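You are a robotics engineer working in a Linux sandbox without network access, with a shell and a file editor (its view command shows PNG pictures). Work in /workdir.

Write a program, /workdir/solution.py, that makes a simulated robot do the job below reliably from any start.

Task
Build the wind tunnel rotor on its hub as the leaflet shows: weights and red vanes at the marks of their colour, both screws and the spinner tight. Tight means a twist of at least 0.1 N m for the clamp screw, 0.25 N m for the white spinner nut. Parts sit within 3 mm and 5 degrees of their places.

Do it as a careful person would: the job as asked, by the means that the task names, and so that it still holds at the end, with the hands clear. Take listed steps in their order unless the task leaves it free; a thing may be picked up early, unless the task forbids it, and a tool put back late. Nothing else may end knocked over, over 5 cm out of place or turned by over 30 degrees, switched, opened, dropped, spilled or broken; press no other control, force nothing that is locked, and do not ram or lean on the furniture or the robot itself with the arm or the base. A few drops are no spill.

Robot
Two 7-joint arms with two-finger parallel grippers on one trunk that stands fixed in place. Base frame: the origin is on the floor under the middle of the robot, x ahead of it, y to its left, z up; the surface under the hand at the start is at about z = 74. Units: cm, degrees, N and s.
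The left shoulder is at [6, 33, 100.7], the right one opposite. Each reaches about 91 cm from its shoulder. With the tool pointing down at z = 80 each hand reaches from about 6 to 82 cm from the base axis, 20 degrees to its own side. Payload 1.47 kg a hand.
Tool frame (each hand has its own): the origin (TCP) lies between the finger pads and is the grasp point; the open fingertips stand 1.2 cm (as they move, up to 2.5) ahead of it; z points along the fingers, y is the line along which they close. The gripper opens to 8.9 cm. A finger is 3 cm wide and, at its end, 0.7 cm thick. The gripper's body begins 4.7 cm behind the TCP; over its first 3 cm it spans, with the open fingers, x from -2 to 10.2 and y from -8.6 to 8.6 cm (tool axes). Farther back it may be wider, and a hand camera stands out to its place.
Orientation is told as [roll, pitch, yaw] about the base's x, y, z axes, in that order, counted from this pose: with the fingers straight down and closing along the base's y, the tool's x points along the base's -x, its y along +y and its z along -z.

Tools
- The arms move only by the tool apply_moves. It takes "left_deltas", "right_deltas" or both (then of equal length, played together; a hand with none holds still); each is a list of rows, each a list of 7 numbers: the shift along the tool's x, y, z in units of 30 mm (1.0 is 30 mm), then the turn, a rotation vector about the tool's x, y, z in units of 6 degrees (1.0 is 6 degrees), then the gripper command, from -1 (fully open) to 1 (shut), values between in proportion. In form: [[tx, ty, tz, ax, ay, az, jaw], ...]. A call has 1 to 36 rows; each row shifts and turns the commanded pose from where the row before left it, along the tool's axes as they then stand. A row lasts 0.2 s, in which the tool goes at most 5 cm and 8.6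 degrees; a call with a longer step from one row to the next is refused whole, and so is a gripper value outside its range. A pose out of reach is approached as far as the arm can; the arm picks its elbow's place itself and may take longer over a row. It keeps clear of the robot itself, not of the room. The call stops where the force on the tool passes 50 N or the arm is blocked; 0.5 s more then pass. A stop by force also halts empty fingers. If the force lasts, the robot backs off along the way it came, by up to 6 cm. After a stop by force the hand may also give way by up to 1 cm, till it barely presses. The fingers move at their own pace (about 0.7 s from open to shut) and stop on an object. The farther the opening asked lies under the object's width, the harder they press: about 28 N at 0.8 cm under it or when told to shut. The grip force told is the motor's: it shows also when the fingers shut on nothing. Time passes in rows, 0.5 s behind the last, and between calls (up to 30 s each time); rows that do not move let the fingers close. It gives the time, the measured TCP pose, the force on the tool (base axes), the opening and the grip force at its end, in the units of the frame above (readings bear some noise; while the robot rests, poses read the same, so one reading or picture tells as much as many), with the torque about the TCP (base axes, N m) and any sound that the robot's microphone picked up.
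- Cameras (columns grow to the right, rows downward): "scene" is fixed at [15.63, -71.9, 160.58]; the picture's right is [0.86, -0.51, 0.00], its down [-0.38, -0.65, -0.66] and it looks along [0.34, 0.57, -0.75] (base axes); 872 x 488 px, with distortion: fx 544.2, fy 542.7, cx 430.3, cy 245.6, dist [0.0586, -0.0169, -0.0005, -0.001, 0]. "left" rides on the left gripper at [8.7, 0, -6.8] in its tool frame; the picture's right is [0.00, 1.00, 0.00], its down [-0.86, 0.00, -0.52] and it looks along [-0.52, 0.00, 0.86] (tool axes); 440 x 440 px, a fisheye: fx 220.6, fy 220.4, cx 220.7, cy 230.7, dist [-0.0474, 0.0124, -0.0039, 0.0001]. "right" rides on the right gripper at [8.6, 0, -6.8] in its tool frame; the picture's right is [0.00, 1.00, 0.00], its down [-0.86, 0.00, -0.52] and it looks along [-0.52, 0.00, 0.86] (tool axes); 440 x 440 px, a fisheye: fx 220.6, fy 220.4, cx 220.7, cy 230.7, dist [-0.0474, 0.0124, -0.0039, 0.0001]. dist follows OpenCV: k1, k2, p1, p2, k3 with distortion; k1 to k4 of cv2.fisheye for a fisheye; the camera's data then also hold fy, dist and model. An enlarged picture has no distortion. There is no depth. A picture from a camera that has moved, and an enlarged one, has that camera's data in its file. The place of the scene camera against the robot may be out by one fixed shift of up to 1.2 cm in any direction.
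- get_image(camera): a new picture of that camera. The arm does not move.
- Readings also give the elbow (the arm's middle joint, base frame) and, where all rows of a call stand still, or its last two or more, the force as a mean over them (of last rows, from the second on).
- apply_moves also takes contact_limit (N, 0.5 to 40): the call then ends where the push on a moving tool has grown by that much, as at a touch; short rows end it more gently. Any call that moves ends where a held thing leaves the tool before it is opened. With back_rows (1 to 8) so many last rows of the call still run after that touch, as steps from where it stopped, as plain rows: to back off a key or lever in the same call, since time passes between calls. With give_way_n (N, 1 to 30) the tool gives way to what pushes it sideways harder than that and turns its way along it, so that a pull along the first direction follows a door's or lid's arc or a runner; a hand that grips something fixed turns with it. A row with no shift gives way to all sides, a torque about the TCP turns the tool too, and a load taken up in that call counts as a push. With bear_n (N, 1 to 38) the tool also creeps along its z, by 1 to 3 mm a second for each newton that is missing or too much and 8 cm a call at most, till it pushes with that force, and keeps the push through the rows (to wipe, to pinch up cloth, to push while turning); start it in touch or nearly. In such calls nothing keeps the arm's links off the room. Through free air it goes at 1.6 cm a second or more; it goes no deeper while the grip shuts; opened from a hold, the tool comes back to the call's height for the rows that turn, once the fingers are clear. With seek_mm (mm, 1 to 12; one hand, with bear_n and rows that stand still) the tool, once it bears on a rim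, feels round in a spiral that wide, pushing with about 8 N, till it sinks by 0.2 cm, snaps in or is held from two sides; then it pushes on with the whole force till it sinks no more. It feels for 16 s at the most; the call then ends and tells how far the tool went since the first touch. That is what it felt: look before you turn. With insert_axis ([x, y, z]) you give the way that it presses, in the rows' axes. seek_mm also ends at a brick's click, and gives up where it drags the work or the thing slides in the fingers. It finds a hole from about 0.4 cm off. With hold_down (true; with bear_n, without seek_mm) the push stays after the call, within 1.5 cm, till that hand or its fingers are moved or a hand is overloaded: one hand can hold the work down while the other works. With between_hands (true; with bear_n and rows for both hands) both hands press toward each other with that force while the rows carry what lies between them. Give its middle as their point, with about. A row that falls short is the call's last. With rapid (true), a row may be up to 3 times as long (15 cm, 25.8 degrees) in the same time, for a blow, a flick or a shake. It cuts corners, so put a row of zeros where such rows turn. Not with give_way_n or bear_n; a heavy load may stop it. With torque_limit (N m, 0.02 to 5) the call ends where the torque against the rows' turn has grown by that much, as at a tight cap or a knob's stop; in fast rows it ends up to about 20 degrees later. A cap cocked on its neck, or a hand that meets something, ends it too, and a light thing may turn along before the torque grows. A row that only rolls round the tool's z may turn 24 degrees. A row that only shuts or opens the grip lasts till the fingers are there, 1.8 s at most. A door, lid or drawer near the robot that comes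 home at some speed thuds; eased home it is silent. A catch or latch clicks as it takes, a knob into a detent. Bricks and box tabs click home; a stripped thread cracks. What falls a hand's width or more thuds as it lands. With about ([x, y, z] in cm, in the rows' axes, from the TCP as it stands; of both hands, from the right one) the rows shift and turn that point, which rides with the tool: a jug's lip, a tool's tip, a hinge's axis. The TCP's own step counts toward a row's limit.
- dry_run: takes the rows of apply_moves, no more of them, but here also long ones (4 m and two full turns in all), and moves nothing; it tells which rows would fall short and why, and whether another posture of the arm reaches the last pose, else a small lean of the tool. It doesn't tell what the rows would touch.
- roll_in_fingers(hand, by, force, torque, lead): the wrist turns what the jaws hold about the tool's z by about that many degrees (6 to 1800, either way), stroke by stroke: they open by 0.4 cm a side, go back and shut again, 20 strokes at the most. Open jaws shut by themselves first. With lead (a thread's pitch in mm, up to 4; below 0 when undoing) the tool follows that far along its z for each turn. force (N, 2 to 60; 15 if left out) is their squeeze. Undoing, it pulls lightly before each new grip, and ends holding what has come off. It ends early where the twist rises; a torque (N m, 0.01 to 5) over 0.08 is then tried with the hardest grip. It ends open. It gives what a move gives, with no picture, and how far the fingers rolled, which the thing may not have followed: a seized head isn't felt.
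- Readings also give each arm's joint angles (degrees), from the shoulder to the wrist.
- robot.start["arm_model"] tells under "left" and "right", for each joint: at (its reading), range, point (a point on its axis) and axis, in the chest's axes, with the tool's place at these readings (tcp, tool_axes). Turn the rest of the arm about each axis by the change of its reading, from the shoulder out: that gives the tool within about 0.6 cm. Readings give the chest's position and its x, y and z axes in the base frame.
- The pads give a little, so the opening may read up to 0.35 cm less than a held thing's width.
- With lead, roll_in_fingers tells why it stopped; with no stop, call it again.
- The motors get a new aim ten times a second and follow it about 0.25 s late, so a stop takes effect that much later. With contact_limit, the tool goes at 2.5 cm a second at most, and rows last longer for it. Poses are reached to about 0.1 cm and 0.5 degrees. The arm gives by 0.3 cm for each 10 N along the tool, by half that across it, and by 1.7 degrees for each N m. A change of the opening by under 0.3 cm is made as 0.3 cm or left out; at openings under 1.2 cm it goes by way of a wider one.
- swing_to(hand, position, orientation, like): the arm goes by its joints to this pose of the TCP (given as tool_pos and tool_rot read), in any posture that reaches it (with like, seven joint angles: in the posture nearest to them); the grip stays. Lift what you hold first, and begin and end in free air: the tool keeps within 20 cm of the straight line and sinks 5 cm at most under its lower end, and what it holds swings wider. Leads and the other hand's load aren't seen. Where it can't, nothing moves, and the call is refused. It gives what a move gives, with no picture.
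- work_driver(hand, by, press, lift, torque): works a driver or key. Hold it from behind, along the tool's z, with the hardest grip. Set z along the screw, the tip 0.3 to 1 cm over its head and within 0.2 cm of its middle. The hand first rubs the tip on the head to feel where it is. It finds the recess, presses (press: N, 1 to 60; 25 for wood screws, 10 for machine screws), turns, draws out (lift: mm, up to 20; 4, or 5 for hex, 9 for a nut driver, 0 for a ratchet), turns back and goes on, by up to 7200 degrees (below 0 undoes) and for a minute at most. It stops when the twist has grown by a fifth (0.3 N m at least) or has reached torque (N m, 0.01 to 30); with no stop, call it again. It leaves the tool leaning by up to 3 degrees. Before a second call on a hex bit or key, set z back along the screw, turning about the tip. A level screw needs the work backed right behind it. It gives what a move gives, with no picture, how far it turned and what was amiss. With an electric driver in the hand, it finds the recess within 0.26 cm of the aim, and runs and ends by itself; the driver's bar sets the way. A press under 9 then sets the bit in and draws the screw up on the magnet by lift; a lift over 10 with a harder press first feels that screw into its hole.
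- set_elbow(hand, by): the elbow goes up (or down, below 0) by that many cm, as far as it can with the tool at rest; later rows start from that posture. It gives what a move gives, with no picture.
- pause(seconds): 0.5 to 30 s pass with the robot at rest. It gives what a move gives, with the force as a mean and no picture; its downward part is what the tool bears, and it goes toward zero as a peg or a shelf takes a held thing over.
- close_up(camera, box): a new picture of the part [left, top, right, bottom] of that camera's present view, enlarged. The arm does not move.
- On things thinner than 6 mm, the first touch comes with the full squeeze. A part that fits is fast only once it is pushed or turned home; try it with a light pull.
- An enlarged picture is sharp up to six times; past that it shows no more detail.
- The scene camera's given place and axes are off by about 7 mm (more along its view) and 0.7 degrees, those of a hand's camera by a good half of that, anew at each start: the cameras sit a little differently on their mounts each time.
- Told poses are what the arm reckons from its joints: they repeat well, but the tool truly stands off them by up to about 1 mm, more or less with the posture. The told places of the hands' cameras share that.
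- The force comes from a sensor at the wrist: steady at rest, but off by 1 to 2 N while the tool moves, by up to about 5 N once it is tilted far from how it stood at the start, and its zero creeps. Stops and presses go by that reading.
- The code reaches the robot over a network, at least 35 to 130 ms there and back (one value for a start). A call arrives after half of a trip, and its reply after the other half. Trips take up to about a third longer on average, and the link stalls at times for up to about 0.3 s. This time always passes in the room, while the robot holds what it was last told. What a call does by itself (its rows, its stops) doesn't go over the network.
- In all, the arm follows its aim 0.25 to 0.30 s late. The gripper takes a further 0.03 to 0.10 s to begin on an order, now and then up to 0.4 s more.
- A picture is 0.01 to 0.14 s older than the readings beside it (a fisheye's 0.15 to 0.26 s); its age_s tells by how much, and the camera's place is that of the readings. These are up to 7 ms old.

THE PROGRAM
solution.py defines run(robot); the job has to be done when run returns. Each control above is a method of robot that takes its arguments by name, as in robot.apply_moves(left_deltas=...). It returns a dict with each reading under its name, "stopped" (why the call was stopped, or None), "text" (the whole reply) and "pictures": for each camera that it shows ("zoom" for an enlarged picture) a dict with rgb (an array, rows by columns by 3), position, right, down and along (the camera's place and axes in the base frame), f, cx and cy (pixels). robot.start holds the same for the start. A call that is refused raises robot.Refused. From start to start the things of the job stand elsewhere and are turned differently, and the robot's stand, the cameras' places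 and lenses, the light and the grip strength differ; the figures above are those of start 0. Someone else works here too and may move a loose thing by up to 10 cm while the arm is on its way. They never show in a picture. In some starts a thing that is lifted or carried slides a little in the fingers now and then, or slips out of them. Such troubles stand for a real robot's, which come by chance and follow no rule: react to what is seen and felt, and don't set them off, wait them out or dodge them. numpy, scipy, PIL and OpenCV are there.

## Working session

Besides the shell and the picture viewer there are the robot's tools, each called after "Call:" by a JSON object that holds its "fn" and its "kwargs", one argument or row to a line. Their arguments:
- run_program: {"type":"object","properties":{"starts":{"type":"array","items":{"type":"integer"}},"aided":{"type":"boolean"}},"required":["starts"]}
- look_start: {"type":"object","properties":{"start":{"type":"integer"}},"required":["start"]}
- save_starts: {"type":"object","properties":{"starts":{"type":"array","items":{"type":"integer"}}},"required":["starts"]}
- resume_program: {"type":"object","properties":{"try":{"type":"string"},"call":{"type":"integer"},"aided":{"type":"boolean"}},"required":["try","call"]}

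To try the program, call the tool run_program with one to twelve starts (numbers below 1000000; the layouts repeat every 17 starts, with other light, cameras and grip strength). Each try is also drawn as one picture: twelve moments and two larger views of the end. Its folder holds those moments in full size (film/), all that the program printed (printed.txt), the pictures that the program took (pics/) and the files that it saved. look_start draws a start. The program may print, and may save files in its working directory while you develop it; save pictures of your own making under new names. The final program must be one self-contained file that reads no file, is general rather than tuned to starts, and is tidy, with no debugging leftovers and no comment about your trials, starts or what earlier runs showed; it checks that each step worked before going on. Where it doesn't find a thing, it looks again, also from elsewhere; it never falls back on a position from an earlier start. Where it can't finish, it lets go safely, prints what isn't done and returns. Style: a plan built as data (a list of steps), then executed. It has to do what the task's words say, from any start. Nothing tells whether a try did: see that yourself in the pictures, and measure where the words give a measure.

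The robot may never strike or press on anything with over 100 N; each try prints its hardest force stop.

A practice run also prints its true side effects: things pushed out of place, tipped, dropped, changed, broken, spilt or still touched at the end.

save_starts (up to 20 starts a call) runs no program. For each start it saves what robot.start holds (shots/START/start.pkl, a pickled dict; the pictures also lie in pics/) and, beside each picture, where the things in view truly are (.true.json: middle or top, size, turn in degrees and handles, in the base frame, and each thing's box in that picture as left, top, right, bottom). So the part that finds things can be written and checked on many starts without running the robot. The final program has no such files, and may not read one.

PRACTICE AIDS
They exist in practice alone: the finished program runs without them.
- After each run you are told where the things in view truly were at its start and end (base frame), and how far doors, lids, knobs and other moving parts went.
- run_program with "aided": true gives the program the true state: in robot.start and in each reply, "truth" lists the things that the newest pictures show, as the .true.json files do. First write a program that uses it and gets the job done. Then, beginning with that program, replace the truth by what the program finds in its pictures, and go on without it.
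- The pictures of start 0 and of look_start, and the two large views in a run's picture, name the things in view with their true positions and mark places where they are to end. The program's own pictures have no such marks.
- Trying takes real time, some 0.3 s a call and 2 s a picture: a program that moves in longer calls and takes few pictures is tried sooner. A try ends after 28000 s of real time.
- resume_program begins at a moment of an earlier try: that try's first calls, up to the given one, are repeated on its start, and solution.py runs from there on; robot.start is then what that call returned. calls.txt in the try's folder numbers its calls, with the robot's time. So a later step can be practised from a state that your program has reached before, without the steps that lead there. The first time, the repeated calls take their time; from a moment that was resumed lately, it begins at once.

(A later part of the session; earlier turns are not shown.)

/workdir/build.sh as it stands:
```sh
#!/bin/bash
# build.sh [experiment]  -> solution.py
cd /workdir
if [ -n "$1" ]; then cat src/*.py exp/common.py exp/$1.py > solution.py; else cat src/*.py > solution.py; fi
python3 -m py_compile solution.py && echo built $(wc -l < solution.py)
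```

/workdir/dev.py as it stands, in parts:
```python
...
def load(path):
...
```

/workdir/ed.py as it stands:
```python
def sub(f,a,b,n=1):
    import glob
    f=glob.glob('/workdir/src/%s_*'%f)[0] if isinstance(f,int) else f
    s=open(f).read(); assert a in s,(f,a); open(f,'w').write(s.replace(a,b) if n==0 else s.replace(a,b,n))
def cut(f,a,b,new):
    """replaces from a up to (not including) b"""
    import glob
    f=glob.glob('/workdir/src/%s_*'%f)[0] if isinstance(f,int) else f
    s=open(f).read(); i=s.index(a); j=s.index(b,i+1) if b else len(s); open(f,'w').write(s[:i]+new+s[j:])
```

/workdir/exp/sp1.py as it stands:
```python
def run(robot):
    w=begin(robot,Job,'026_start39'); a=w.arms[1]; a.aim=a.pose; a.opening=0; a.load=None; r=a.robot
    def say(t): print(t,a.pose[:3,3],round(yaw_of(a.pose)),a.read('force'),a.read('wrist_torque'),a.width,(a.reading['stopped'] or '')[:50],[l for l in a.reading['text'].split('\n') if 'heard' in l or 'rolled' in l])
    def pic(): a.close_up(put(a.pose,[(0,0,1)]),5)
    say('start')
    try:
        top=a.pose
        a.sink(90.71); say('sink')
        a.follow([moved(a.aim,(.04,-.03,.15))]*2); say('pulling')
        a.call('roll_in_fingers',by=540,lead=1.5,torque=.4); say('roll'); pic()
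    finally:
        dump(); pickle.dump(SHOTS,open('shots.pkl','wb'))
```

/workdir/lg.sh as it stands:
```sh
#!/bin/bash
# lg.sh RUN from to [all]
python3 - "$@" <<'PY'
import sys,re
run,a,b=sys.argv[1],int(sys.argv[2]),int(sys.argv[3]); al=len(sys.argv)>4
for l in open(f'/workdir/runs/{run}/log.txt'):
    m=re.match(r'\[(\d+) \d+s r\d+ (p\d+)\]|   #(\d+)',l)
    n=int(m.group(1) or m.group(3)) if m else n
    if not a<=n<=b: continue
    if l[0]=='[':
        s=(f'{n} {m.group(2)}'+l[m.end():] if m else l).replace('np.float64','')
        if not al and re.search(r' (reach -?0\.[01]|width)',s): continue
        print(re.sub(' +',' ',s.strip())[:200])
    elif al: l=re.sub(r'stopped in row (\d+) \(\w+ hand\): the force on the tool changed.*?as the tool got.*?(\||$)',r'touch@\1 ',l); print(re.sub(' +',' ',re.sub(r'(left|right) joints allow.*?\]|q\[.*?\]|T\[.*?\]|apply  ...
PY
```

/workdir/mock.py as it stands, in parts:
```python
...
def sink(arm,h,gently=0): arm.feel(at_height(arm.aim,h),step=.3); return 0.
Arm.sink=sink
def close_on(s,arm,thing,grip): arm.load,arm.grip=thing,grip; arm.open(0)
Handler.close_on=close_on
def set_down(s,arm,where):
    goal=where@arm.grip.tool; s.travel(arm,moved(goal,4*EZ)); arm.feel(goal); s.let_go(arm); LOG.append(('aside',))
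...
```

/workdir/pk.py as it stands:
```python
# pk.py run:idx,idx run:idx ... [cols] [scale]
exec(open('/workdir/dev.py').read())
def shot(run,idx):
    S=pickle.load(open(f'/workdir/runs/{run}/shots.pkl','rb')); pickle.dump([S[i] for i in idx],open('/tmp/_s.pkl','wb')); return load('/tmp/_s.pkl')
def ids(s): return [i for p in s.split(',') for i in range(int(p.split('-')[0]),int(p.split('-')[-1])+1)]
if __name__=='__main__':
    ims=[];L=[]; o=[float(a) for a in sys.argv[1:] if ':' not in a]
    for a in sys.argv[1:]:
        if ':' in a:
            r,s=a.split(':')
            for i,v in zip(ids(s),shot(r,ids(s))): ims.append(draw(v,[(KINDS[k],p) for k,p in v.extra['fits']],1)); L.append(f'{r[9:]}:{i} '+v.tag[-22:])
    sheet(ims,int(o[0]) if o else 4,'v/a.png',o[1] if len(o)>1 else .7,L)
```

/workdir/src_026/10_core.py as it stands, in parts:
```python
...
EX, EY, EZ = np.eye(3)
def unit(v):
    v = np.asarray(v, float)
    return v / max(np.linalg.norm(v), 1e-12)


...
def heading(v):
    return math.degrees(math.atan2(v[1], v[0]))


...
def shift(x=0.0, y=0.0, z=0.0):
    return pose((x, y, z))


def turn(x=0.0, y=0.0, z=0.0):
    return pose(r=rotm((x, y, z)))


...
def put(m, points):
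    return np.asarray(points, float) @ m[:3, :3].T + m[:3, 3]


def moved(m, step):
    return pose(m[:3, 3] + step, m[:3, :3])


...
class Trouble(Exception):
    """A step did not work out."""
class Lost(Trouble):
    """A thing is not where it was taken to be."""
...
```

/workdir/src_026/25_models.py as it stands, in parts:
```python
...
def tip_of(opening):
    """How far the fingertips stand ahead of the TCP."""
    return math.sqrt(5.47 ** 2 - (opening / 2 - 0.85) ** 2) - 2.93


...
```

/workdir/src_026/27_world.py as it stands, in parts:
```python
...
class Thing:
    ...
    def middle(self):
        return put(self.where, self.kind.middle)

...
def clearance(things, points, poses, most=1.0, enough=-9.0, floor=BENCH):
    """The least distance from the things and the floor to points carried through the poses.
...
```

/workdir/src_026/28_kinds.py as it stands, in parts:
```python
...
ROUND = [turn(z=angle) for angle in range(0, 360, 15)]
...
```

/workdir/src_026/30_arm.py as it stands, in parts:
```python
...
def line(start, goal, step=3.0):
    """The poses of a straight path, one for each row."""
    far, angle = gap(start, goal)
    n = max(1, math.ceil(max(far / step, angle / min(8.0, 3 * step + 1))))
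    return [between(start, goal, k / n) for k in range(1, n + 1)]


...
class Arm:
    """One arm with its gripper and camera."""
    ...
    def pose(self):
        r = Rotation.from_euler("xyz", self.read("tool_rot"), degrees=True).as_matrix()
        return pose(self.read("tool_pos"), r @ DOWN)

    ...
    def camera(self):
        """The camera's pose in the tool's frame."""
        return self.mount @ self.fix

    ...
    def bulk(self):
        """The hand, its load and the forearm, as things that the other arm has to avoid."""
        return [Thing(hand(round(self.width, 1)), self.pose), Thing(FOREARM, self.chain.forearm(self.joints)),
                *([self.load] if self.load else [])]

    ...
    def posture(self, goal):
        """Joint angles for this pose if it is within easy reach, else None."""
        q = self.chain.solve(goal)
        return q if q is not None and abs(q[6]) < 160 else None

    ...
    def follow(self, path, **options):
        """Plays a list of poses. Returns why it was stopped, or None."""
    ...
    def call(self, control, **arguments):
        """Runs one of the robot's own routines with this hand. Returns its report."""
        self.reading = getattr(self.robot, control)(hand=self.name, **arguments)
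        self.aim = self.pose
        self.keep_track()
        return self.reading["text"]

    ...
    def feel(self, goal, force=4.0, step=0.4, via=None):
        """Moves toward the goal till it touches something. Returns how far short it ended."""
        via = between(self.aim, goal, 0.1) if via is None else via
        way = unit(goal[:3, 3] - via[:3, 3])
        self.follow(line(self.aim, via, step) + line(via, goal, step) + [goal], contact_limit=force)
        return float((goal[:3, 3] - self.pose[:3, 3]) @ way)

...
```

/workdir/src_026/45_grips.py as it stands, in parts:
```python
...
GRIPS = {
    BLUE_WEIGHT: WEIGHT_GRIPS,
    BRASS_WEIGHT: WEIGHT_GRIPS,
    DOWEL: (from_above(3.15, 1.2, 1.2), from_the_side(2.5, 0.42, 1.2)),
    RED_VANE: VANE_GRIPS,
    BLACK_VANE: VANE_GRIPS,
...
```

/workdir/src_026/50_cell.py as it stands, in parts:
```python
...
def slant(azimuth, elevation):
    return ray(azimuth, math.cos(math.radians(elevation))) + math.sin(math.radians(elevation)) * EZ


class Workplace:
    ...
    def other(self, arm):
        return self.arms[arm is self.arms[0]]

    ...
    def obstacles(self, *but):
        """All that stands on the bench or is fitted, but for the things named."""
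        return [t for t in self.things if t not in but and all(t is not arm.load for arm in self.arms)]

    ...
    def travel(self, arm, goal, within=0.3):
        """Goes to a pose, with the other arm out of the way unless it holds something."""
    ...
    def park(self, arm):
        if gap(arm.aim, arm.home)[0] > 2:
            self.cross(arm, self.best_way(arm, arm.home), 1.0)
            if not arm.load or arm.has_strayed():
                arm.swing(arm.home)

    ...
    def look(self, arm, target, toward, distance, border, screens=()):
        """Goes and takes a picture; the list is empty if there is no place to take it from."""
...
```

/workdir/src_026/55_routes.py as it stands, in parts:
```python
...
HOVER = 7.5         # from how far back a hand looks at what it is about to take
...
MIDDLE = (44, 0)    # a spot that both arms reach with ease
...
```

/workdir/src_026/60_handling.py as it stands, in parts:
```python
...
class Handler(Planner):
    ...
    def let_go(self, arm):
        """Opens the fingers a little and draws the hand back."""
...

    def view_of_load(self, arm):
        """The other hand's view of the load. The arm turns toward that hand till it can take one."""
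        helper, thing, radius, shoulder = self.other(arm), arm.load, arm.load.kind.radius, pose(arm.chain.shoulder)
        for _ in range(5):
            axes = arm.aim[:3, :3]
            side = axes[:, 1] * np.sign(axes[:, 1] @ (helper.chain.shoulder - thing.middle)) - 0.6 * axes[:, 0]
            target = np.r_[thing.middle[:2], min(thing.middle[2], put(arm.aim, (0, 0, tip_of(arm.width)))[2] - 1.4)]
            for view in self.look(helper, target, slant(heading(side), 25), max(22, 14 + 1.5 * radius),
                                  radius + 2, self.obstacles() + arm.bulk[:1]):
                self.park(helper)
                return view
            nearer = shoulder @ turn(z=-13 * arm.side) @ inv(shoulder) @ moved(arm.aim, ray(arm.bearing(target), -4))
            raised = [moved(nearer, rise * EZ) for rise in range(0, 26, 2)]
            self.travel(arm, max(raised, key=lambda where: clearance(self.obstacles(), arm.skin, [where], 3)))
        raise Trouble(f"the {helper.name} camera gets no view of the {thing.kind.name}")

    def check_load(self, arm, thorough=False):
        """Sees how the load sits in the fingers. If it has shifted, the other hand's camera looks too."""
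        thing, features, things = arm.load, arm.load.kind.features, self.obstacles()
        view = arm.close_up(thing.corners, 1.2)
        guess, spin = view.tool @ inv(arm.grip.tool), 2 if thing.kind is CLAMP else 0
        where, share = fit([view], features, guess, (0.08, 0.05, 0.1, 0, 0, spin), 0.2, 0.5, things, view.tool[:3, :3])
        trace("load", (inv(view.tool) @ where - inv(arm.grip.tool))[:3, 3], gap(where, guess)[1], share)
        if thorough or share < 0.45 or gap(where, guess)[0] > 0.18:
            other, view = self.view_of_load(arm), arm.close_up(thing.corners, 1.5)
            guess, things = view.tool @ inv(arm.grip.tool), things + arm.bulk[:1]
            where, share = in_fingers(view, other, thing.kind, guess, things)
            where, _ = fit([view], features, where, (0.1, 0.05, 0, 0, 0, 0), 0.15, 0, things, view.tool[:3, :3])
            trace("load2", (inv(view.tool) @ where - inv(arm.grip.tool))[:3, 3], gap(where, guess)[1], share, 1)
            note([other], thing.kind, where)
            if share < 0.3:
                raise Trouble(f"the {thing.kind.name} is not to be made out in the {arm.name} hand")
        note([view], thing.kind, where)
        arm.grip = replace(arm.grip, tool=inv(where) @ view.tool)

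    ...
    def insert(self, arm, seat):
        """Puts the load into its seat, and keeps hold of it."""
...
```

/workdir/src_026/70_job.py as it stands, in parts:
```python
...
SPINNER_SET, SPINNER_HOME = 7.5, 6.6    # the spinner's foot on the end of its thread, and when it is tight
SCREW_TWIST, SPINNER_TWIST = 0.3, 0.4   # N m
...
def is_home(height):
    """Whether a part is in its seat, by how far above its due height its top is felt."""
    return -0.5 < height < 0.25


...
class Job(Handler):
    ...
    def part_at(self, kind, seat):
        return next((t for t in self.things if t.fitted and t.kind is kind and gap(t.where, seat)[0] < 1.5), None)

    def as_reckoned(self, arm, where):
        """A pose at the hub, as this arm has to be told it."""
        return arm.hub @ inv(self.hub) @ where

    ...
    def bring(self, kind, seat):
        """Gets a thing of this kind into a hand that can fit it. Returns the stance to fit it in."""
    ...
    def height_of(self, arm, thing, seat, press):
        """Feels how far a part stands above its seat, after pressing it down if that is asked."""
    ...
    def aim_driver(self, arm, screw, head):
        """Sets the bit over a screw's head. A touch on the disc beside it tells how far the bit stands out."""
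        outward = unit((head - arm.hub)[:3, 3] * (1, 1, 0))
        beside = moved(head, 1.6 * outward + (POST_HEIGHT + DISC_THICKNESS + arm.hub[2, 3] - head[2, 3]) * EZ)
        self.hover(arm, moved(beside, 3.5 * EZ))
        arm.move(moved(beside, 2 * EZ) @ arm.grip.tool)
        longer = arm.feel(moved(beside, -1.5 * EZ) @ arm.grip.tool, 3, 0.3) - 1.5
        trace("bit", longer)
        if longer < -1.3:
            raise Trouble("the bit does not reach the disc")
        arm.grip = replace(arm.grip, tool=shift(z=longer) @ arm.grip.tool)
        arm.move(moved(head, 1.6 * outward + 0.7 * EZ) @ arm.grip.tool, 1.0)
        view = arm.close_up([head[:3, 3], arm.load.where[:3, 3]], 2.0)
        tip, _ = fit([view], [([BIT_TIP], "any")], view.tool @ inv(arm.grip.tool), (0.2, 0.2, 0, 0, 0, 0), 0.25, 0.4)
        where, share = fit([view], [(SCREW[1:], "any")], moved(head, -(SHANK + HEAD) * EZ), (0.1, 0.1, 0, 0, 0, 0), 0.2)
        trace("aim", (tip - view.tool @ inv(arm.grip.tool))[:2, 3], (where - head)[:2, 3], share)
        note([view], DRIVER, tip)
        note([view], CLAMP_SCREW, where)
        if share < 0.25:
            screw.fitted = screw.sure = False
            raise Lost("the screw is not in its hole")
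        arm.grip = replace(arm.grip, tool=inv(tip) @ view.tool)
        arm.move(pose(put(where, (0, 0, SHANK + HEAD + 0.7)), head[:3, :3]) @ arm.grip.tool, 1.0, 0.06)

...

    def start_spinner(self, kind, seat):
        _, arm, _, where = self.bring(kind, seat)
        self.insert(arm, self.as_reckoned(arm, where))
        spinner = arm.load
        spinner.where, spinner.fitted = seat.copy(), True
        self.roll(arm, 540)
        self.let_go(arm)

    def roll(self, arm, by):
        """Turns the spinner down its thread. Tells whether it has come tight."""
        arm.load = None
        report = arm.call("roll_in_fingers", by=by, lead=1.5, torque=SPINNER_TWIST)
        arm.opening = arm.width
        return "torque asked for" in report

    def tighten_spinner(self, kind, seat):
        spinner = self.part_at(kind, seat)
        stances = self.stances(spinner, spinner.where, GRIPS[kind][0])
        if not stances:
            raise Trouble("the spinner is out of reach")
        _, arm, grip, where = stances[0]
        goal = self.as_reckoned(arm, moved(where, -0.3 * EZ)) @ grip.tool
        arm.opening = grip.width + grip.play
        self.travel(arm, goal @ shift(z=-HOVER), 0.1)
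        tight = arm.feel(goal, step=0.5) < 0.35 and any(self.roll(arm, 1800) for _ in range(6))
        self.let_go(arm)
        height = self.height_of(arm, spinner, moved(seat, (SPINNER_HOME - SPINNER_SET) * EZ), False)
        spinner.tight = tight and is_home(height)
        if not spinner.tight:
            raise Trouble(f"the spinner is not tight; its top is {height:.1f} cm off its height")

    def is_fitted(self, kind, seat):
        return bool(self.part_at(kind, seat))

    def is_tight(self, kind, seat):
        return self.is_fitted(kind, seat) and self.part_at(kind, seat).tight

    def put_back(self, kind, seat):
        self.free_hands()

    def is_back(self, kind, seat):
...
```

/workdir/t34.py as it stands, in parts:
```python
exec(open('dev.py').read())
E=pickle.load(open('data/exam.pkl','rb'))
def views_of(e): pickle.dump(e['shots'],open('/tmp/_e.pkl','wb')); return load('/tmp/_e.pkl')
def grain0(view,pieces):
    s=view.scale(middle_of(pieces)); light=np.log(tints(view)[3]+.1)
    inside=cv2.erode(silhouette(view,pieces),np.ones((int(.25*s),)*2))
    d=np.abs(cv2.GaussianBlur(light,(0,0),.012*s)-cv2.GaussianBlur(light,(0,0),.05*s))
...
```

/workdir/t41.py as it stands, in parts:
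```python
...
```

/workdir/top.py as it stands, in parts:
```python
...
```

Call:
{"fn": "resume_program", "kwargs": {
  "try": "026_start39",
  "call": 775
}}

```text
start 39: the program ran to its end; ended at 1805 s after 4 calls; force stops 0; side effects: none; picture: runs/030_start39/film.png
truly, at the start (base frame, cm): brass balance weight middle [43.3, 22.0, 75.4], turned -14.0 degrees; brass balance weight middle [52.8, 15.1, 76.0], turned -60.0 degrees; blue balance weight middle [50.7, 18.7, 76.0], turned -60.0 degrees; blue balance weight middle [48.2, -1.3, 75.4], turned -54.0 degrees; steel dowel pin middle [52.2, 24.5, 76.8], turned -60.0 degrees; steel dowel pin middle [54.3, 20.9, 76.8], turned -60.0 degrees; black rotor vane middle [58.6, -39.7, 76.6], turned -90.0 degrees; black rotor vane middle [71.2, -39.5, 76.6], turned -90.0 degrees; red gauge vane middle [50.2, -39.7, 76.6], turned -90.0 degrees; black rotor vane middle [62.8, -39.6, 76.6], turned -90.0 degrees; black rotor vane middle [79.1, -37.4, 74.9], turned 87.0 degrees; black rotor vane middle [54.4, -39.7, 76.6], turned -90.0 degrees; red gauge vane middle [71.9, -27.6, 75.1], turned -163.0 degrees; black rotor vane middle [44.9, -44.5, 75.2], turned -91.0 degrees; rotor clamp disc middle [72.5, 5.5, 75.0], turned 77.0 degrees; yellow power ring middle [75.5, 21.6, 74.9], turned 35.0 degrees
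truly, at the end (base frame, cm): steel dowel pin middle [56.8, -12.8, 81.2], turned 9.0 degrees; steel dowel pin middle [64.0, -12.8, 81.2], turned -20.0 degrees; black rotor vane middle [56.1, -2.6, 80.5], turned 113.0 degrees; black rotor vane middle [56.3, -23.1, 80.6], turned -112.0 degrees; red gauge vane middle [50.2, -17.2, 80.6], turned -156.0 degrees; black rotor vane middle [64.6, -2.5, 80.6], turned 68.0 degrees; black rotor vane middle [70.7, -17.0, 80.6], turned -22.0 degrees; black rotor vane middle [50.1, -8.6, 80.5], turned 158.0 degrees; red gauge vane middle [70.7, -8.5, 80.6], turned 23.0 degrees; black rotor vane middle [64.8, -23.1, 80.6], turned -67.0 degrees; rotor clamp disc middle [60.4, -12.9, 83.0], turned -90.0 degrees; yellow power ring middle [60.5, -12.8, 85.0], turned 6.0 degrees; green radio ring middle [60.5, -12.9, 86.5], turned -84.0 degrees; clamp screw middle [60.5, -16.4, 82.1], turned -17.0 degrees; clamp screw middle [60.4, -9.2, 82.1], turned 22.0 degrees; white spinner nut middle [60.4, -12.8, 90.7], turned -48.0 degrees
start [ 60.36 -12.75  91.48] 144 [ 0.  -0.4 -0.6] [ 0.08 -0.02 -0.03] 5.36  []
sink [ 60.37 -12.76  90.65] 144 [-0.6 -0.6  0.5] [ 0.09 -0.12 -0.05] 5.29 stopped in row 6 (right hand): the force on the to []
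pulling [ 60.37 -12.76  90.65] 144 [ 0.1 -0.4 -2.1] [ 0.11 -0.13 -0.05] 5.29  []
roll [ 60.47 -12.85  90.42] -36 [-0.1  0.4  0.4] [-0.03 -0.04 -0.02] 6.65  ['fingers rolled: 540.0']
```

```bash
cd /workdir && sed -i 's/(.04,-.03,.15)/(.06,-.03,.33)/' exp/sp1.py && ./build.sh sp1
```

```text
built 2525
```

Call:
{"fn": "resume_program", "kwargs": {
  "try": "026_start39",
  "call": 775
}}

```text
start 39: the program ran to its end; ended at 1805 s after 4 calls; force stops 0; side effects: none; picture: runs/031_start39/film.png
truly, at the start (base frame, cm): brass balance weight middle [43.3, 22.0, 75.4], turned -14.0 degrees; brass balance weight middle [52.8, 15.1, 76.0], turned -60.0 degrees; blue balance weight middle [50.7, 18.7, 76.0], turned -60.0 degrees; blue balance weight middle [48.2, -1.3, 75.4], turned -54.0 degrees; steel dowel pin middle [52.2, 24.5, 76.8], turned -60.0 degrees; steel dowel pin middle [54.3, 20.9, 76.8], turned -60.0 degrees; black rotor vane middle [58.6, -39.7, 76.6], turned -90.0 degrees; black rotor vane middle [71.2, -39.5, 76.6], turned -90.0 degrees; red gauge vane middle [50.2, -39.7, 76.6], turned -90.0 degrees; black rotor vane middle [62.8, -39.6, 76.6], turned -90.0 degrees; black rotor vane middle [79.1, -37.4, 74.9], turned 87.0 degrees; black rotor vane middle [54.4, -39.7, 76.6], turned -90.0 degrees; red gauge vane middle [71.9, -27.6, 75.1], turned -163.0 degrees; black rotor vane middle [44.9, -44.5, 75.2], turned -91.0 degrees; rotor clamp disc middle [72.5, 5.5, 75.0], turned 77.0 degrees; yellow power ring middle [75.5, 21.6, 74.9], turned 35.0 degrees
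truly, at the end (base frame, cm): steel dowel pin middle [56.8, -12.8, 81.2], turned 9.0 degrees; steel dowel pin middle [64.0, -12.8, 81.2], turned -20.0 degrees; black rotor vane middle [56.1, -2.6, 80.5], turned 113.0 degrees; black rotor vane middle [56.3, -23.1, 80.6], turned -112.0 degrees; red gauge vane middle [50.2, -17.2, 80.6], turned -156.0 degrees; black rotor vane middle [64.6, -2.5, 80.6], turned 68.0 degrees; black rotor vane middle [70.7, -17.0, 80.6], turned -22.0 degrees; black rotor vane middle [50.1, -8.6, 80.5], turned 158.0 degrees; red gauge vane middle [70.7, -8.5, 80.6], turned 23.0 degrees; black rotor vane middle [64.8, -23.1, 80.6], turned -67.0 degrees; rotor clamp disc middle [60.4, -12.9, 83.0], turned -90.0 degrees; yellow power ring middle [60.5, -12.8, 85.0], turned 6.0 degrees; green radio ring middle [60.5, -12.9, 86.5], turned -84.0 degrees; clamp screw middle [60.5, -16.4, 82.1], turned -17.0 degrees; clamp screw middle [60.4, -9.2, 82.1], turned 22.0 degrees; white spinner nut middle [60.4, -12.8, 90.8], turned -46.0 degrees
start [ 60.36 -12.75  91.48] 144 [ 0.  -0.4 -0.6] [ 0.08 -0.02 -0.03] 5.36  []
sink [ 60.43 -12.8   90.66] 144 [-0.3 -0.9  0.6] [ 0.11 -0.08 -0.06] 5.36 stopped in row 6 (right hand): the force on the to []
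pulling [ 60.42 -12.8   90.99] 144 [ 0.2 -0.1 -0.4] [ 0.04  0.02 -0.02] 5.36  []
roll [ 60.5  -12.86  90.9 ] -37 [0.  0.6 0.2] [-0.05 -0.02 -0.02] 6.72  ['fingers rolled: 540.0']
```

```bash
cd /workdir
python3 - <<'E'
from ed import *
cut(70,'    def start_spinner','    def is_fitted','''    def start_spinner(self, kind, seat):
        """Gives the spinner its first half turn under a light push, and tries it with a light pull."""
        _, arm, grip, where = self.bring(kind, seat)
        where = min((where @ like for like in ROUND), key=lambda start: sum(
            arm.posture(start @ grip.tool @ turn(z=angle)) is None for angle in range(0, 181, 30)))
        self.insert(arm, self.as_reckoned(arm, where))
        arm.follow([arm.aim] * 3 + line(arm.aim, arm.aim @ turn(z=170)), bear_n=4)
        arm.aim = arm.pose
        if arm.feel(moved(arm.aim, 0.8 * EZ), 6, 0.2) < 0.5:
            raise Trouble("the spinner has not caught its thread")
        spinner = arm.load
        self.let_go(arm)
        spinner.where, spinner.fitted = seat.copy(), True

    def roll(self, arm, spinner):
        """Turns the spinner down its thread. Tells whether it has come tight."""
        report = arm.call("roll_in_fingers", by=1800, lead=1.5, torque=SPINNER_TWIST)
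        arm.opening = arm.width
        if arm.width < 5:
            spinner.fitted = spinner.sure = False
            raise Lost("the spinner is not on its thread")
        return "torque asked for" in report

    def tighten_spinner(self, kind, seat):
        spinner = self.part_at(kind, seat)
        stances = self.stances(spinner, spinner.where, GRIPS[kind][0])
        if not stances:
            raise Trouble("the spinner is out of reach")
        _, arm, grip, where = stances[0]
        goal = self.as_reckoned(arm, moved(where, -0.2 * EZ)) @ grip.tool
        arm.opening = grip.width + grip.play
        self.travel(arm, goal @ shift(z=-HOVER), 0.1)
        tight = arm.feel(goal, step=0.5) < 0.35 and any(self.roll(arm, spinner) for _ in range(6))
        self.let_go(arm)
        height = self.height_of(arm, spinner, moved(seat, (SPINNER_HOME - SPINNER_SET) * EZ), False)
        spinner.tight = tight and is_home(height)
        if not spinner.tight:
            raise Trouble(f"the spinner is not tight; its top is {height:.1f} cm off its height")

''')
E
./lg.sh 026_start39 312 316 a | cut -c1-260; ./lg.sh 026_start37 438 452 a | cut -c1-230; grep -h "height spinner" runs/02[56]*/log.txt | awk '{printf $NF" "}'; python3 pk.py 026_start34:91-93 026_start38:138,146 026_start33:93,94 026_start37:164 4 0.7
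```

```text
 #312 l 2 p[56.88 -12.92 85.92] r[-1.9 -1.5 8.0] F[-2.8 3.0 39.9] w0.0 g21.9 
 #313 l 2 p[56.87 -12.91 85.92] r[-2.1 -1.7 8.0] F[-1.4 1.3 40.5] w0.0 g22.1 
 #314 l 1 p[56.92 -12.95 85.96] r[-2.1 -1.6 8.0] F[-1.6 1.4 3.7] w0.0 g22.6 stopped in row 1 (left hand): the arm was blocked; the commanded pose is now the measured one | stops so far: 1 | stopped in row 1 (left hand): the arm was blocked; the commanded pose 
 #315 l 1 p[56.92 -12.95 85.96] r[-2.3 -1.7 8.0] F[0.5 -1.3 2.6] w0.0 g22.3 | stops so far: 1
 #316 l 1 contact_limit: 1 p[56.9 -12.91 85.96] r[-2.1 -1.7 8.0] F[0.3 0.8 0.7] w0.0 g22.6 touch@1 stops so far: 1 | touch@1
 #438 r 5 p[41.48 -5.34 90.43] r[-0.1 -37.4 65.0] F[0.2 0.5 -0.1] w2.4 g0.0 
 #439 r 19 p[33.07 -45.02 114.08] r[-0.2 0.1 160.1] F[0.1 0.5 -0.1] w2.4 g0.1 
 #440 swing r 0 p[33.02 -45.03 113.99] r[-0.2 -0.1 160.2] F[-0.1 0.3 0.4] w2.4 g0.1 
 #441 l 20 p[52.7 -9.11 87.43] r[0.0 0.1 -105.0] F[-0.4 0.5 0.4] w1.8 g28.3 
442 p96 load [-0.01 0.14 -0.14] 0.00 0.84
 #443 l 14 p[39.55 -15.48 89.44] r[0.0 0.3 -117.7] F[-0.1 0.6 0.1] w1.8 g28.2 
 #444 l 10 p[26.08 -18.13 89.37] r[0.1 0.2 -130.7] F[-0.2 0.8 0.1] w1.8 g28.0 
 #445 l 10 p[17.4 -17.64 89.37] r[0.2 0.1 -139.6] F[-0.3 0.7 0.1] w1.8 g28.3 left hand out of reach approached as far as the arm can: row 7 (row 7: the arm would meet the other arm; short by 1.3 cm and 1.0 degrees) | 
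 #446 l 3 p[17.41 -17.64 89.35] r[0.2 0.1 -139.6] F[-0.1 0.7 0.2] w1.8 g27.4 left hand out of reach approached as far as the arm can: row 1 (row 1: the arm would meet the other arm; short by 2.1 cm and 2.0 degrees) | 
 #447 l 3 p[17.41 -17.64 89.36] r[0.2 0.1 -139.6] F[-0.3 0.6 0.2] w1.8 g28.2 left hand out of reach approached as far as the arm can: row 1 (row 1: the arm would meet the other arm; short by 2.1 cm and 2.0 degrees) | 
 #448 l 3 p[17.41 -17.64 89.36] r[0.2 0.1 -139.6] F[-0.3 0.6 0.3] w1.8 g27.9 left hand out of reach approached as far as the arm can: row 1 (row 1: the arm would meet the other arm; short by 2.1 cm and 2.0 degrees) | 
448 p96 TROUBLE fit black vane 1 the left arm fell 4.2 cm and 4 degrees short
 #449 l 5 contact_limit: 25 p[17.42 -17.6 90.91] r[0.2 0.1 -139.5] F[-0.3 0.9 -0.1] w1.8 g27.9 
 #450 l 31 p[29.65 27.64 82.96] r[-0.2 -13.6 -134.8] F[-0.1 0.4 0.1] w1.8 g27.9 
 #451 l 16 contact_limit: 4.0 p[29.58 27.56 78.87] r[0.2 -13.8 -135.0] F[-0.7 1.0 1.6] w1.8 g28.3 touch@13 touch@13
 #452 l 3 p[29.59 27.56 78.87] r[0.0 -14.3 -134.9] F[-0.1 0.7 0.6] w2.4 g0.0 
-0.12 -0.14 -0.08 -0.04 -0.18 -0.11 -0.14 -0.18 -0.20 -0.16 -0.08 -0.18 -0.12 -0.15 -0.05 -0.12 -0.15 -0.70 -0.71 -0.75 -0.74 -0.74 -0.74 -0.71 -0.71 -0.67 -0.72 -0.10 -0.13 -0.12 -0.14 
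```

View /workdir/v/a.png

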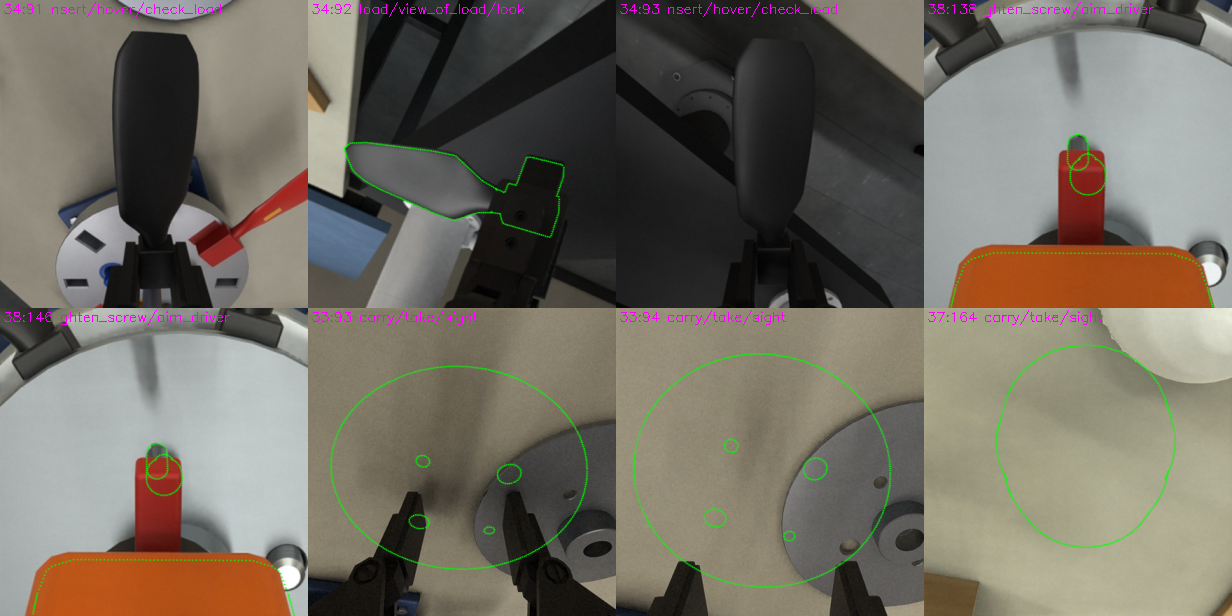

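```bash
cd /workdir && python3 - <<'E'
from ed import *
cut(60,'    def view_of_load','    def check_load','''    def view_of_load(self, arm):
        """The other hand's view of the load. The arm turns the load toward that hand till it can take one."""
        helper, thing, radius = self.other(arm), arm.load, arm.load.kind.radius

        def flank(tool):
            """The side of the fingers that faces the helper, away from the hand's own camera."""
            return math.copysign(1, tool[1, 1] * helper.side) * tool[:3, 1] - 0.6 * tool[:3, 0]
        for share in (0.2, 0.6, 1.0, None):
            target = np.r_[thing.middle[:2], min(thing.middle[2], put(arm.aim, (0, 0, tip_of(arm.width)))[2] - 1.4)]
            for view in self.look(helper, target, slant(heading(flank(arm.aim)), 25), max(22, 14 + 1.5 * radius),
                                  radius + 2, self.obstacles() + arm.bulk[:1]):
                self.park(helper)
                return view
            if share is None:
                raise Trouble(f"the {helper.name} camera gets no view of the {thing.kind.name}")
            nearer = pose(target + share * np.r_[MIDDLE - target[:2], 0])
            turned = max((nearer @ turn(z=angle) @ pose(-target) @ arm.aim for angle in range(-90, 91, 15)),
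                         key=lambda tool: (arm.posture(tool) is not None, flank(tool)[1] * helper.side))
            raised = [moved(turned, rise * EZ) for rise in range(0, 26, 2)]
            self.travel(arm, max(raised, key=lambda where: clearance(self.obstacles(), arm.skin, [where], 3)))

''')
sub(70,'''        outward = unit((head - arm.hub)[:3, 3] * (1, 1, 0))
''','''        across = (head @ arm.grip.tool)[:3, 1] * (1, 1, 0)
        outward = math.copysign(1, across @ (head - arm.hub)[:3, 3]) * unit(across)
''')
E
(for n in 0 3 12; do python3 t41.py $n; echo; done > o1.txt & for n in 8 5 7; do python3 t41.py $n; echo; done > o2.txt; wait); cat o1.txt o2.txt | sed 's/weight//g; s/black vane/bv/g'
```

```text
blue  1 r+ blue  2 l+ brass  1 r+ brass  2 r+ dowel pin 1 r+ dowel pin 2 l+ red vane 1 l+ red vane 2 r+ bv 1 r+ bv 2 l+ bv 3 l+ bv 4 l+ bv 5 l- l+ bv 6 l+ clamp disc 1 r+ screw 1 l+ screw 2 l+ ten screw 1 l+ ten screw 2 l+ the driver back l- l+ yellow ring 1 r+ green ring 1 r+ t the spinner on its thread l+ start the spinner on its thread: the spinner has not caught its thread
ten the spinner 
blue  1 r+ blue  2 l+ brass  1 r+ brass  2 l+ dowel pin 1 l+ dowel pin 2 r+ red vane 1 l+ red vane 2 l+ bv 1 r+ bv 2 l+ bv 3 l+ bv 4 l+ bv 5 l- l+ bv 6 l+ clamp disc 1 r+ screw 1 l+ screw 2 l+ ten screw 1 l+ ten screw 2 l+ the driver back l- l+ yellow ring 1 r+ green ring 1 r+ t the spinner on its thread l+ start the spinner on its thread: the spinner has not caught its thread
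ten the spinner 
blue  1 l+ blue  2 l+ brass  1 l+ brass  2 l+ dowel pin 1 l+ dowel pin 2 l+ red vane 1 l+ red vane 2 l+ bv 1 l+ bv 2 l+ bv 3 l+ bv 4 l+ bv 5 l- l+ bv 6 l+ clamp disc 1 l+ screw 1 l+ screw 2 l+ ten screw 1 l+ ten screw 2 l+ the driver back l- l+ yellow ring 1 l+ green ring 1 r+ t the spinner on its thread l+ start the spinner on its thread: the spinner has not caught its thread
ten the spinner 
blue  1 l+ blue  2 l+ brass  1 l+ brass  2 l+ dowel pin 1 l+ dowel pin 2 l+ red vane 1 l+ red vane 2 r+ bv 1 l+ bv 2 l+ bv 3 l+ bv 4 l+ bv 5 l- l+ bv 6 l+ clamp disc 1 r+ screw 1 l+ screw 2 l- l+ ten screw 1 l+ ten screw 2 l+ the driver back l- l+ yellow ring 1 l+ green ring 1 l+ t the spinner on its thread l+ start the spinner on its thread: the spinner has not caught its thread
ten the spinner 
blue  1 l+ blue  2 l+ brass  1 l+ brass  2 l+ dowel pin 1 l+ dowel pin 2 r+ red vane 1 r- r+ red vane 2 l+ bv 1 l+ bv 2 l+ bv 3 l+ bv 4 l+ bv 5 l+ bv 6 l+ clamp disc 1 r+ screw 1 l+ screw 2 l+ ten screw 1 l+ ten screw 2 l+ the driver back l- l+ yellow ring 1 r+ green ring 1 r+ t the spinner on its thread l+ start the spinner on its thread: the spinner has not caught its thread
ten the spinner 
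blue  1 r+ blue  2 l+ brass  1 l+ brass  2 l+ dowel pin 1 l+ dowel pin 2 r+ red vane 1 l+ red vane 2 l+ bv 1 r+ bv 2 l+ bv 3 l+ bv 4 l+ bv 5 l- l+ bv 6 fit bv 6: the right forearm has no room on the way to the bv
clamp disc 1 r+ screw 1 l+ screw 2 l+ ten screw 1 l+ ten screw 2 l+ the driver back l+ yellow ring 1 r+ green ring 1 l+ t the spinner on its thread l+ start the spinner on its thread: the spinner has not caught its thread
ten the spinner Traceback (most recent call last):
  File "/workdir/t41.py", line 12, in <module>
    for s in plan: print(s.name[4:],end=" "); attempt(r,s.name,s.action,w,s.kind,s.seat) or w.free_hands()
                                              ~~~~~~~^^^^^^^^^^^^^^^^^^^^^^^^^^^^^^^^^^^
  File "/workdir/src/70_job.py", line 236, in attempt
    action(*arguments)
    ~~~~~~^^^^^^^^^^^^
  File "/workdir/src/70_job.py", line 178, in tighten_spinner
    stances = self.stances(spinner, spinner.where, GRIPS[kind][0])
                                    ^^^^^^^^^^^^^
AttributeError: 'NoneType' object has no attribute 'where'
Traceback (most recent call last):
  File "/workdir/t41.py", line 12, in <module>
    for s in plan: print(s.name[4:],end=" "); attempt(r,s.name,s.action,w,s.kind,s.seat) or w.free_hands()
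                                              ~~~~~~~^^^^^^^^^^^^^^^^^^^^^^^^^^^^^^^^^^^
  File "/workdir/src/70_job.py", line 236, in attempt
    action(*arguments)
    ~~~~~~^^^^^^^^^^^^
  File "/workdir/src/70_job.py", line 178, in tighten_spinner
    stances = self.stances(spinner, spinner.where, GRIPS[kind][0])
                                    ^^^^^^^^^^^^^
AttributeError: 'NoneType' object has no attribute 'where'
Traceback (most recent call last):
  File "/workdir/t41.py", line 12, in <module>
    for s in plan: print(s.name[4:],end=" "); attempt(r,s.name,s.action,w,s.kind,s.seat) or w.free_hands()
                                              ~~~~~~~^^^^^^^^^^^^^^^^^^^^^^^^^^^^^^^^^^^
  File "/workdir/src/70_job.py", line 236, in attempt
    action(*arguments)
    ~~~~~~^^^^^^^^^^^^
  File "/workdir/src/70_job.py", line 178, in tighten_spinner
    stances = self.stances(spinner, spinner.where, GRIPS[kind][0])
                                    ^^^^^^^^^^^^^
AttributeError: 'NoneType' object has no attribute 'where'
Traceback (most recent call last):
  File "/workdir/t41.py", line 12, in <module>
    for s in plan: print(s.name[4:],end=" "); attempt(r,s.name,s.action,w,s.kind,s.seat) or w.free_hands()
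                                              ~~~~~~~^^^^^^^^^^^^^^^^^^^^^^^^^^^^^^^^^^^
  File "/workdir/src/70_job.py", line 236, in attempt
    action(*arguments)
    ~~~~~~^^^^^^^^^^^^
  File "/workdir/src/70_job.py", line 178, in tighten_spinner
    stances = self.stances(spinner, spinner.where, GRIPS[kind][0])
                                    ^^^^^^^^^^^^^
AttributeError: 'NoneType' object has no attribute 'where'
Traceback (most recent call last):
  File "/workdir/t41.py", line 12, in <module>
    for s in plan: print(s.name[4:],end=" "); attempt(r,s.name,s.action,w,s.kind,s.seat) or w.free_hands()
                                              ~~~~~~~^^^^^^^^^^^^^^^^^^^^^^^^^^^^^^^^^^^
  File "/workdir/src/70_job.py", line 236, in attempt
    action(*arguments)
    ~~~~~~^^^^^^^^^^^^
  File "/workdir/src/70_job.py", line 178, in tighten_spinner
    stances = self.stances(spinner, spinner.where, GRIPS[kind][0])
                                    ^^^^^^^^^^^^^
AttributeError: 'NoneType' object has no attribute 'where'
Traceback (most recent call last):
  File "/workdir/t41.py", line 12, in <module>
    for s in plan: print(s.name[4:],end=" "); attempt(r,s.name,s.action,w,s.kind,s.seat) or w.free_hands()
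                                              ~~~~~~~^^^^^^^^^^^^^^^^^^^^^^^^^^^^^^^^^^^
  File "/workdir/src/70_job.py", line 236, in attempt
    action(*arguments)
    ~~~~~~^^^^^^^^^^^^
  File "/workdir/src/70_job.py", line 178, in tighten_spinner
    stances = self.stances(spinner, spinner.where, GRIPS[kind][0])
                                    ^^^^^^^^^^^^^
AttributeError: 'NoneType' object has no attribute 'where'
```

```bash
cd /workdir && python3 - <<'E'
from ed import *
sub('mock.py','Arm.sink=sink\n','''Arm.sink=sink
_feel=Arm.feel
Arm.feel=lambda a,g,force=4.,*r,**k:.8 if force==6 else _feel(a,g,force,*r,**k)
''')
E
./lg.sh 026_start39 496 530 | cut -c1-150; ./lg.sh 026_start41 648 712 | cut -c1-150;  python3 pk.py 026_start39:99-104 026_start41:137-142 6 0.5
```

```text
501 p99 examined black vane [ 45.04 -44.55 74.88] [-0.16 -0.47 1.75] 162.38 0.68
501 p99 route black vane [ 44.88 -45.02 76.62] [('right', 1.8, (1.4)), ('left', 1.8, 4.6)]
504 p100 sight black vane [ 0.05 -0.09] 0.43 0.74
506 p101 sight black vane [ 0.02 -0.05] 0.19 0.69
508 p101 STEP fit black vane 5
517 p104 examined black vane [ 44.9 -45.11 76.62] [-0. 0.54 -1.39] 17.57 0.73
517 p104 route black vane [ 44.89 -44.57 75.23] [('right', 1.8, 2.7)]
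519 p105 sight black vane [ 0. -0.01] 0.14 0.87
521 p106 sight black vane [ 0.01 -0.03] 0.04 0.74
525 p107 load [-0.09 -0.02 -0.08] 0.00 0.87
527 p107 insert black vane 0.06 [0.2 0.3 0.7] [0.02 0.03]
648 p137 sight screw [ 0.05 -0.01] 0.30 0.97
655 p139 handover [0.07 0.1 0.03] [ 1.21 -0.1 0.03] 0.87
665 p139 STEP fit screw 1
674 p142 examined screw [29.97 3.99 74.35] [-0.13 -0.03 0.11] 75.00 0.91
674 p142 route screw [29.83 3.96 74.46] [('right', 0.58, 0.2), ('left', 1.08, 4.6)]
678 p143 sight screw [-0.07 0.09] 0.41 0.96
680 p144 sight screw [ 0.06 -0.04] 0.13 0.95
687 p146 handover [ 0.09 -0.18 -0.14] [1.52 0.76 0.05] 0.88
695 p147 load [-0.05 0.06 -0.08] 0.00 0.71
697 p147 insert screw 0.38 [0.6 0.4 0.9] [ 0.05 -0.06]
700 p147 insert screw 0.36 [0.3 0.6 1.1] [0.15 0.04]
703 p147 insert screw 0.32 [0.2 0.2 1. ] [0.07 0.15]
705 p147 insert screw -0.19 [0.4 1.1 0.8] [-0.08 0.25]
708 p148 sight screw [-0.01 0.04] 0.04 1.00
708 p148 STEP fit screw 2
708 p148 route screw [45.95 23.81 75.87] [('right', 1.08, 2.6)]
711 p149 sight screw [-0.02 -0. ] 0.06 0.97
```

View /workdir/v/a.png

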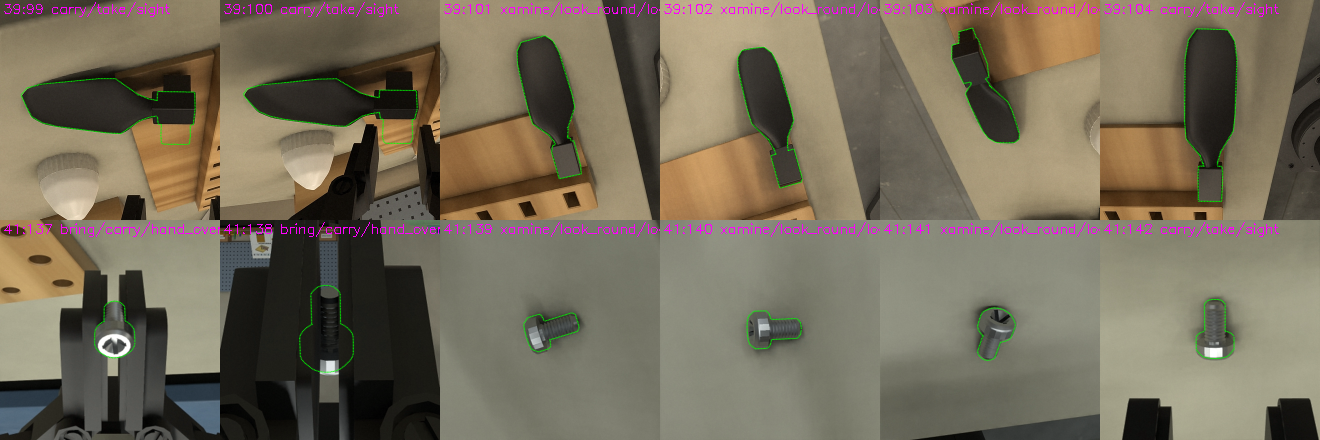

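```bash
cd /workdir && ./lg.sh 026_start41 651 660 a | cut -c1-170; ./lg.sh 026_start41 687 691 a | cut -c1-170; cat t33.py t36.py; for f in runs/02[4-6]*/log.txt; do awk -v f=$f '/route/{r=$0} /handover/{ if (r~/route screw/) {getline; getline; a=$0; getline; getline; print f, a, $0}}' $f; done | sed -E 's/\[[0-9]+ [0-9]+s r[0-9]+ p[0-9]+\]//g; s/runs.//; s/.log.txt//' | cut -c1-120
```

```text
 #651 l 36 p[34.46 4.64 83.01] r[27.0 -24.7 -151.4] F[0.2 -0.1 0.1] w0.48 g25.3 
 #652 l 10 p[35.98 4.55 89.38] r[0.3 -47.6 -90.3] F[0.4 -0.5 0.3] w0.48 g26.0 
 #653 r 16 p[35.95 -4.91 97.0] r[-0.1 -47.4 90.0] F[0.0 0.0 0.7] w2.11 g0.1 
655 p139 handover [0.07 0.1 0.03] [ 1.21 -0.1 0.03] 0.87
 #656 r 17 contact_limit: 4.0 p[36.0 0.5 91.98] r[0.1 -46.6 89.9] F[0.0 0.1 0.6] w2.11 g0.0 
656 p139 reach 0.06 [-0.07 -0.07 -0.06]
 #657 r 3 p[36.0 0.44 92.07] r[0.1 -46.6 89.8] F[-0.2 -2.3 2.9] w0.0 g21.9 
657 p139 width 0.00 1.08
657 p139 TROUBLE fit screw 1 the fingers closed to 0.0 cm, which is not the screw's width
 #658 r 6 p[36.0 -1.55 93.92] r[0.1 -46.6 89.8] F[0.0 0.1 0.6] w0.0 g21.9 stopped in row 3 (right hand): the held thing left the tool; the commanded pose is now the measu
 #659 l 5 contact_limit: 25 p[35.9 4.55 90.92] r[0.1 -47.5 -90.2] F[0.5 -0.1 0.1] w0.48 g26.5 
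 #660 r 22 p[33.03 -45.02 113.92] r[-0.1 -0.1 160.0] F[0.0 0.5 0.5] w0.0 g21.6 
687 p146 handover [ 0.09 -0.18 -0.14] [1.52 0.76 0.05] 0.88
 #688 l 18 contact_limit: 4.0 p[36.17 5.17 91.89] r[-1.2 -46.1 -89.2] F[0.8 -0.5 0.3] w2.09 g0.0 
688 p146 reach 0.01 [-0.01 0.03 -0.01]
 #689 l 3 p[36.12 5.19 91.86] r[-1.4 -46.1 -89.1] F[-2.0 -0.2 0.4] w1.08 g27.9 
689 p146 width 1.08 1.08
 #690 r 3 p[35.96 1.59 89.28] r[0.2 -47.5 90.0] F[-0.1 0.4 0.6] w1.08 g0.0 
 #691 r 6 p[36.0 -4.03 94.33] r[0.2 -47.5 89.9] F[-0.5 0.4 0.6] w1.08 g0.1 
# collect the examine calls of runs -> data/exam.pkl
import pickle,glob,re,sys,numpy as np
out=[]
for d in sorted(glob.glob('runs/02[1-9]_start*')+glob.glob('runs/0[3-9]?_start*')):
    if d.endswith('024_start13'): continue
    try: L=open(d+'/log.txt').read().split('\n'); raw=pickle.load(open(d+'/shots.pkl','rb'))
    except Exception as e: continue
    for l in L:
        m=re.match(r'\[(\d+) \d+s r\d+ p(\d+)\] examined ([a-z ]+) \[(.*?)\](.*)',l)
        if not m: continue
        p=int(m.group(2)); vs=[s for s in raw[max(p-3,0):p] if 'examine' in s['tag'] and (s['fits'] and np.allclose(s['fits'][0][1],raw[p-1]['fits'][0][1]) if raw[p-1]['fits'] else not s['fits'])]
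        q=float(m.group(5).split()[-1]) if m.group(5).strip() else 0
        out.append(dict(run=d[5:],call=int(m.group(1)),p=p,kind=m.group(3),place=np.array(m.group(4).split(),float),q=q,shots=vs))
pickle.dump(out,open('data/exam.pkl','wb')); print(len(out))
from collections import Counter; print(Counter(o['kind'] for o in out))
# replay of examine calls
__name__='x'
exec(open('/workdir/t34.py').read())
Wp={}
def known_of(e):
    S=states(e['run']); n=max(k for k in S if k!='start' and k<=e['call']); ts=[Thing(KINDS[k],p) for k,p,f,*_ in S[n]['things']]
    same=[t for t,s in zip(ts,S[n]['things']) if t.kind.name==e['kind'] and not s[2]]
    if same: ts.remove(min(same,key=lambda t:norm(t.middle-e['place'])))
    return ts
ims=[];L=[]
for e in E:
    if not eval(sys.argv[1]) or len(e['shots'])<2: continue
    vs=views_of(e); t0=time.process_time(); k=KINDS[e['kind']]; b=identify(vs,k,e['place'],known_of(e),[])
    old=vs[0].extra['fits']; d=gap(old[0][1],b.where) if old and b else (9,9); q=b.quality if b else 0
    if abs(q-e['q'])>.06 or (d[0]>.3 and q>.3) or len(sys.argv)>2:
        print(e['run'],e['p'],e['kind'],e['q'],'-> %.2f'%q,np.round(d,1),'%.1fs'%(time.process_time()-t0))
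        if q>.25: ims.append(cv2.resize(draw(vs[1],[(k,b.where)],1),(440,440))); L.append(f"{e['run'][1:3]}_{e['run'][9:]} {e['p']} {q:.2f}")
if ims: sheet(ims,7,'v/a.png',.5,L)
024_start16  reach 0.01 [-0.04 -0.04 -0.01]  width 1.08 1.08
024_start3  reach 0.01 [-0.02  0.01 -0.01]  width 0.00 1.08
024_start3  reach 0.02 [ 0.07  0.   -0.02]  width 1.08 1.08
024_start6  reach 0.03 [ 0.03 -0.07 -0.03]  width 1.07 1.08
024_start7  reach -0.02 [-0.04 -0.01  0.02]  width 1.04 1.08
024_start8  reach -0.01 [0.05 0.   0.01]  width 1.06 1.08
025_start19  reach 0.02 [ 0.03 -0.05 -0.02]  width 1.08 1.08
025_start22  reach -0.05 [0.01 0.03 0.05]  width 1.04 1.08
025_start23  reach 0.03 [-0.01  0.04 -0.03]  width 1.08 1.08
025_start24  reach 0.06 [ 0.    0.   -0.06]  width 1.09 1.08
025_start25  reach 0.04 [ 0.02 -0.05 -0.04]  width 1.03 1.08
026_start33  reach 0.03 [-0.04 -0.04 -0.03]  width 1.03 1.08
026_start36  reach -0.01 [-0.03  0.03  0.01]  width 1.09 1.08
026_start37  reach -0.00 [-0.07  0.01  0.  ]  width 1.04 1.08
026_start39  reach 0.05 [ 0.02 -0.   -0.05]  width 1.03 1.08
026_start40  reach 0.00 [ 0.03  0.02 -0.  ]  width 1.09 1.08
026_start41  reach 0.06 [-0.07 -0.07 -0.06]  width 0.00 1.08
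026_start41  reach 0.01 [-0.01  0.03 -0.01]  width 1.08 1.08
026_start42  reach 0.01 [ 0.05 -0.03 -0.01]  width 1.04 1.08
```

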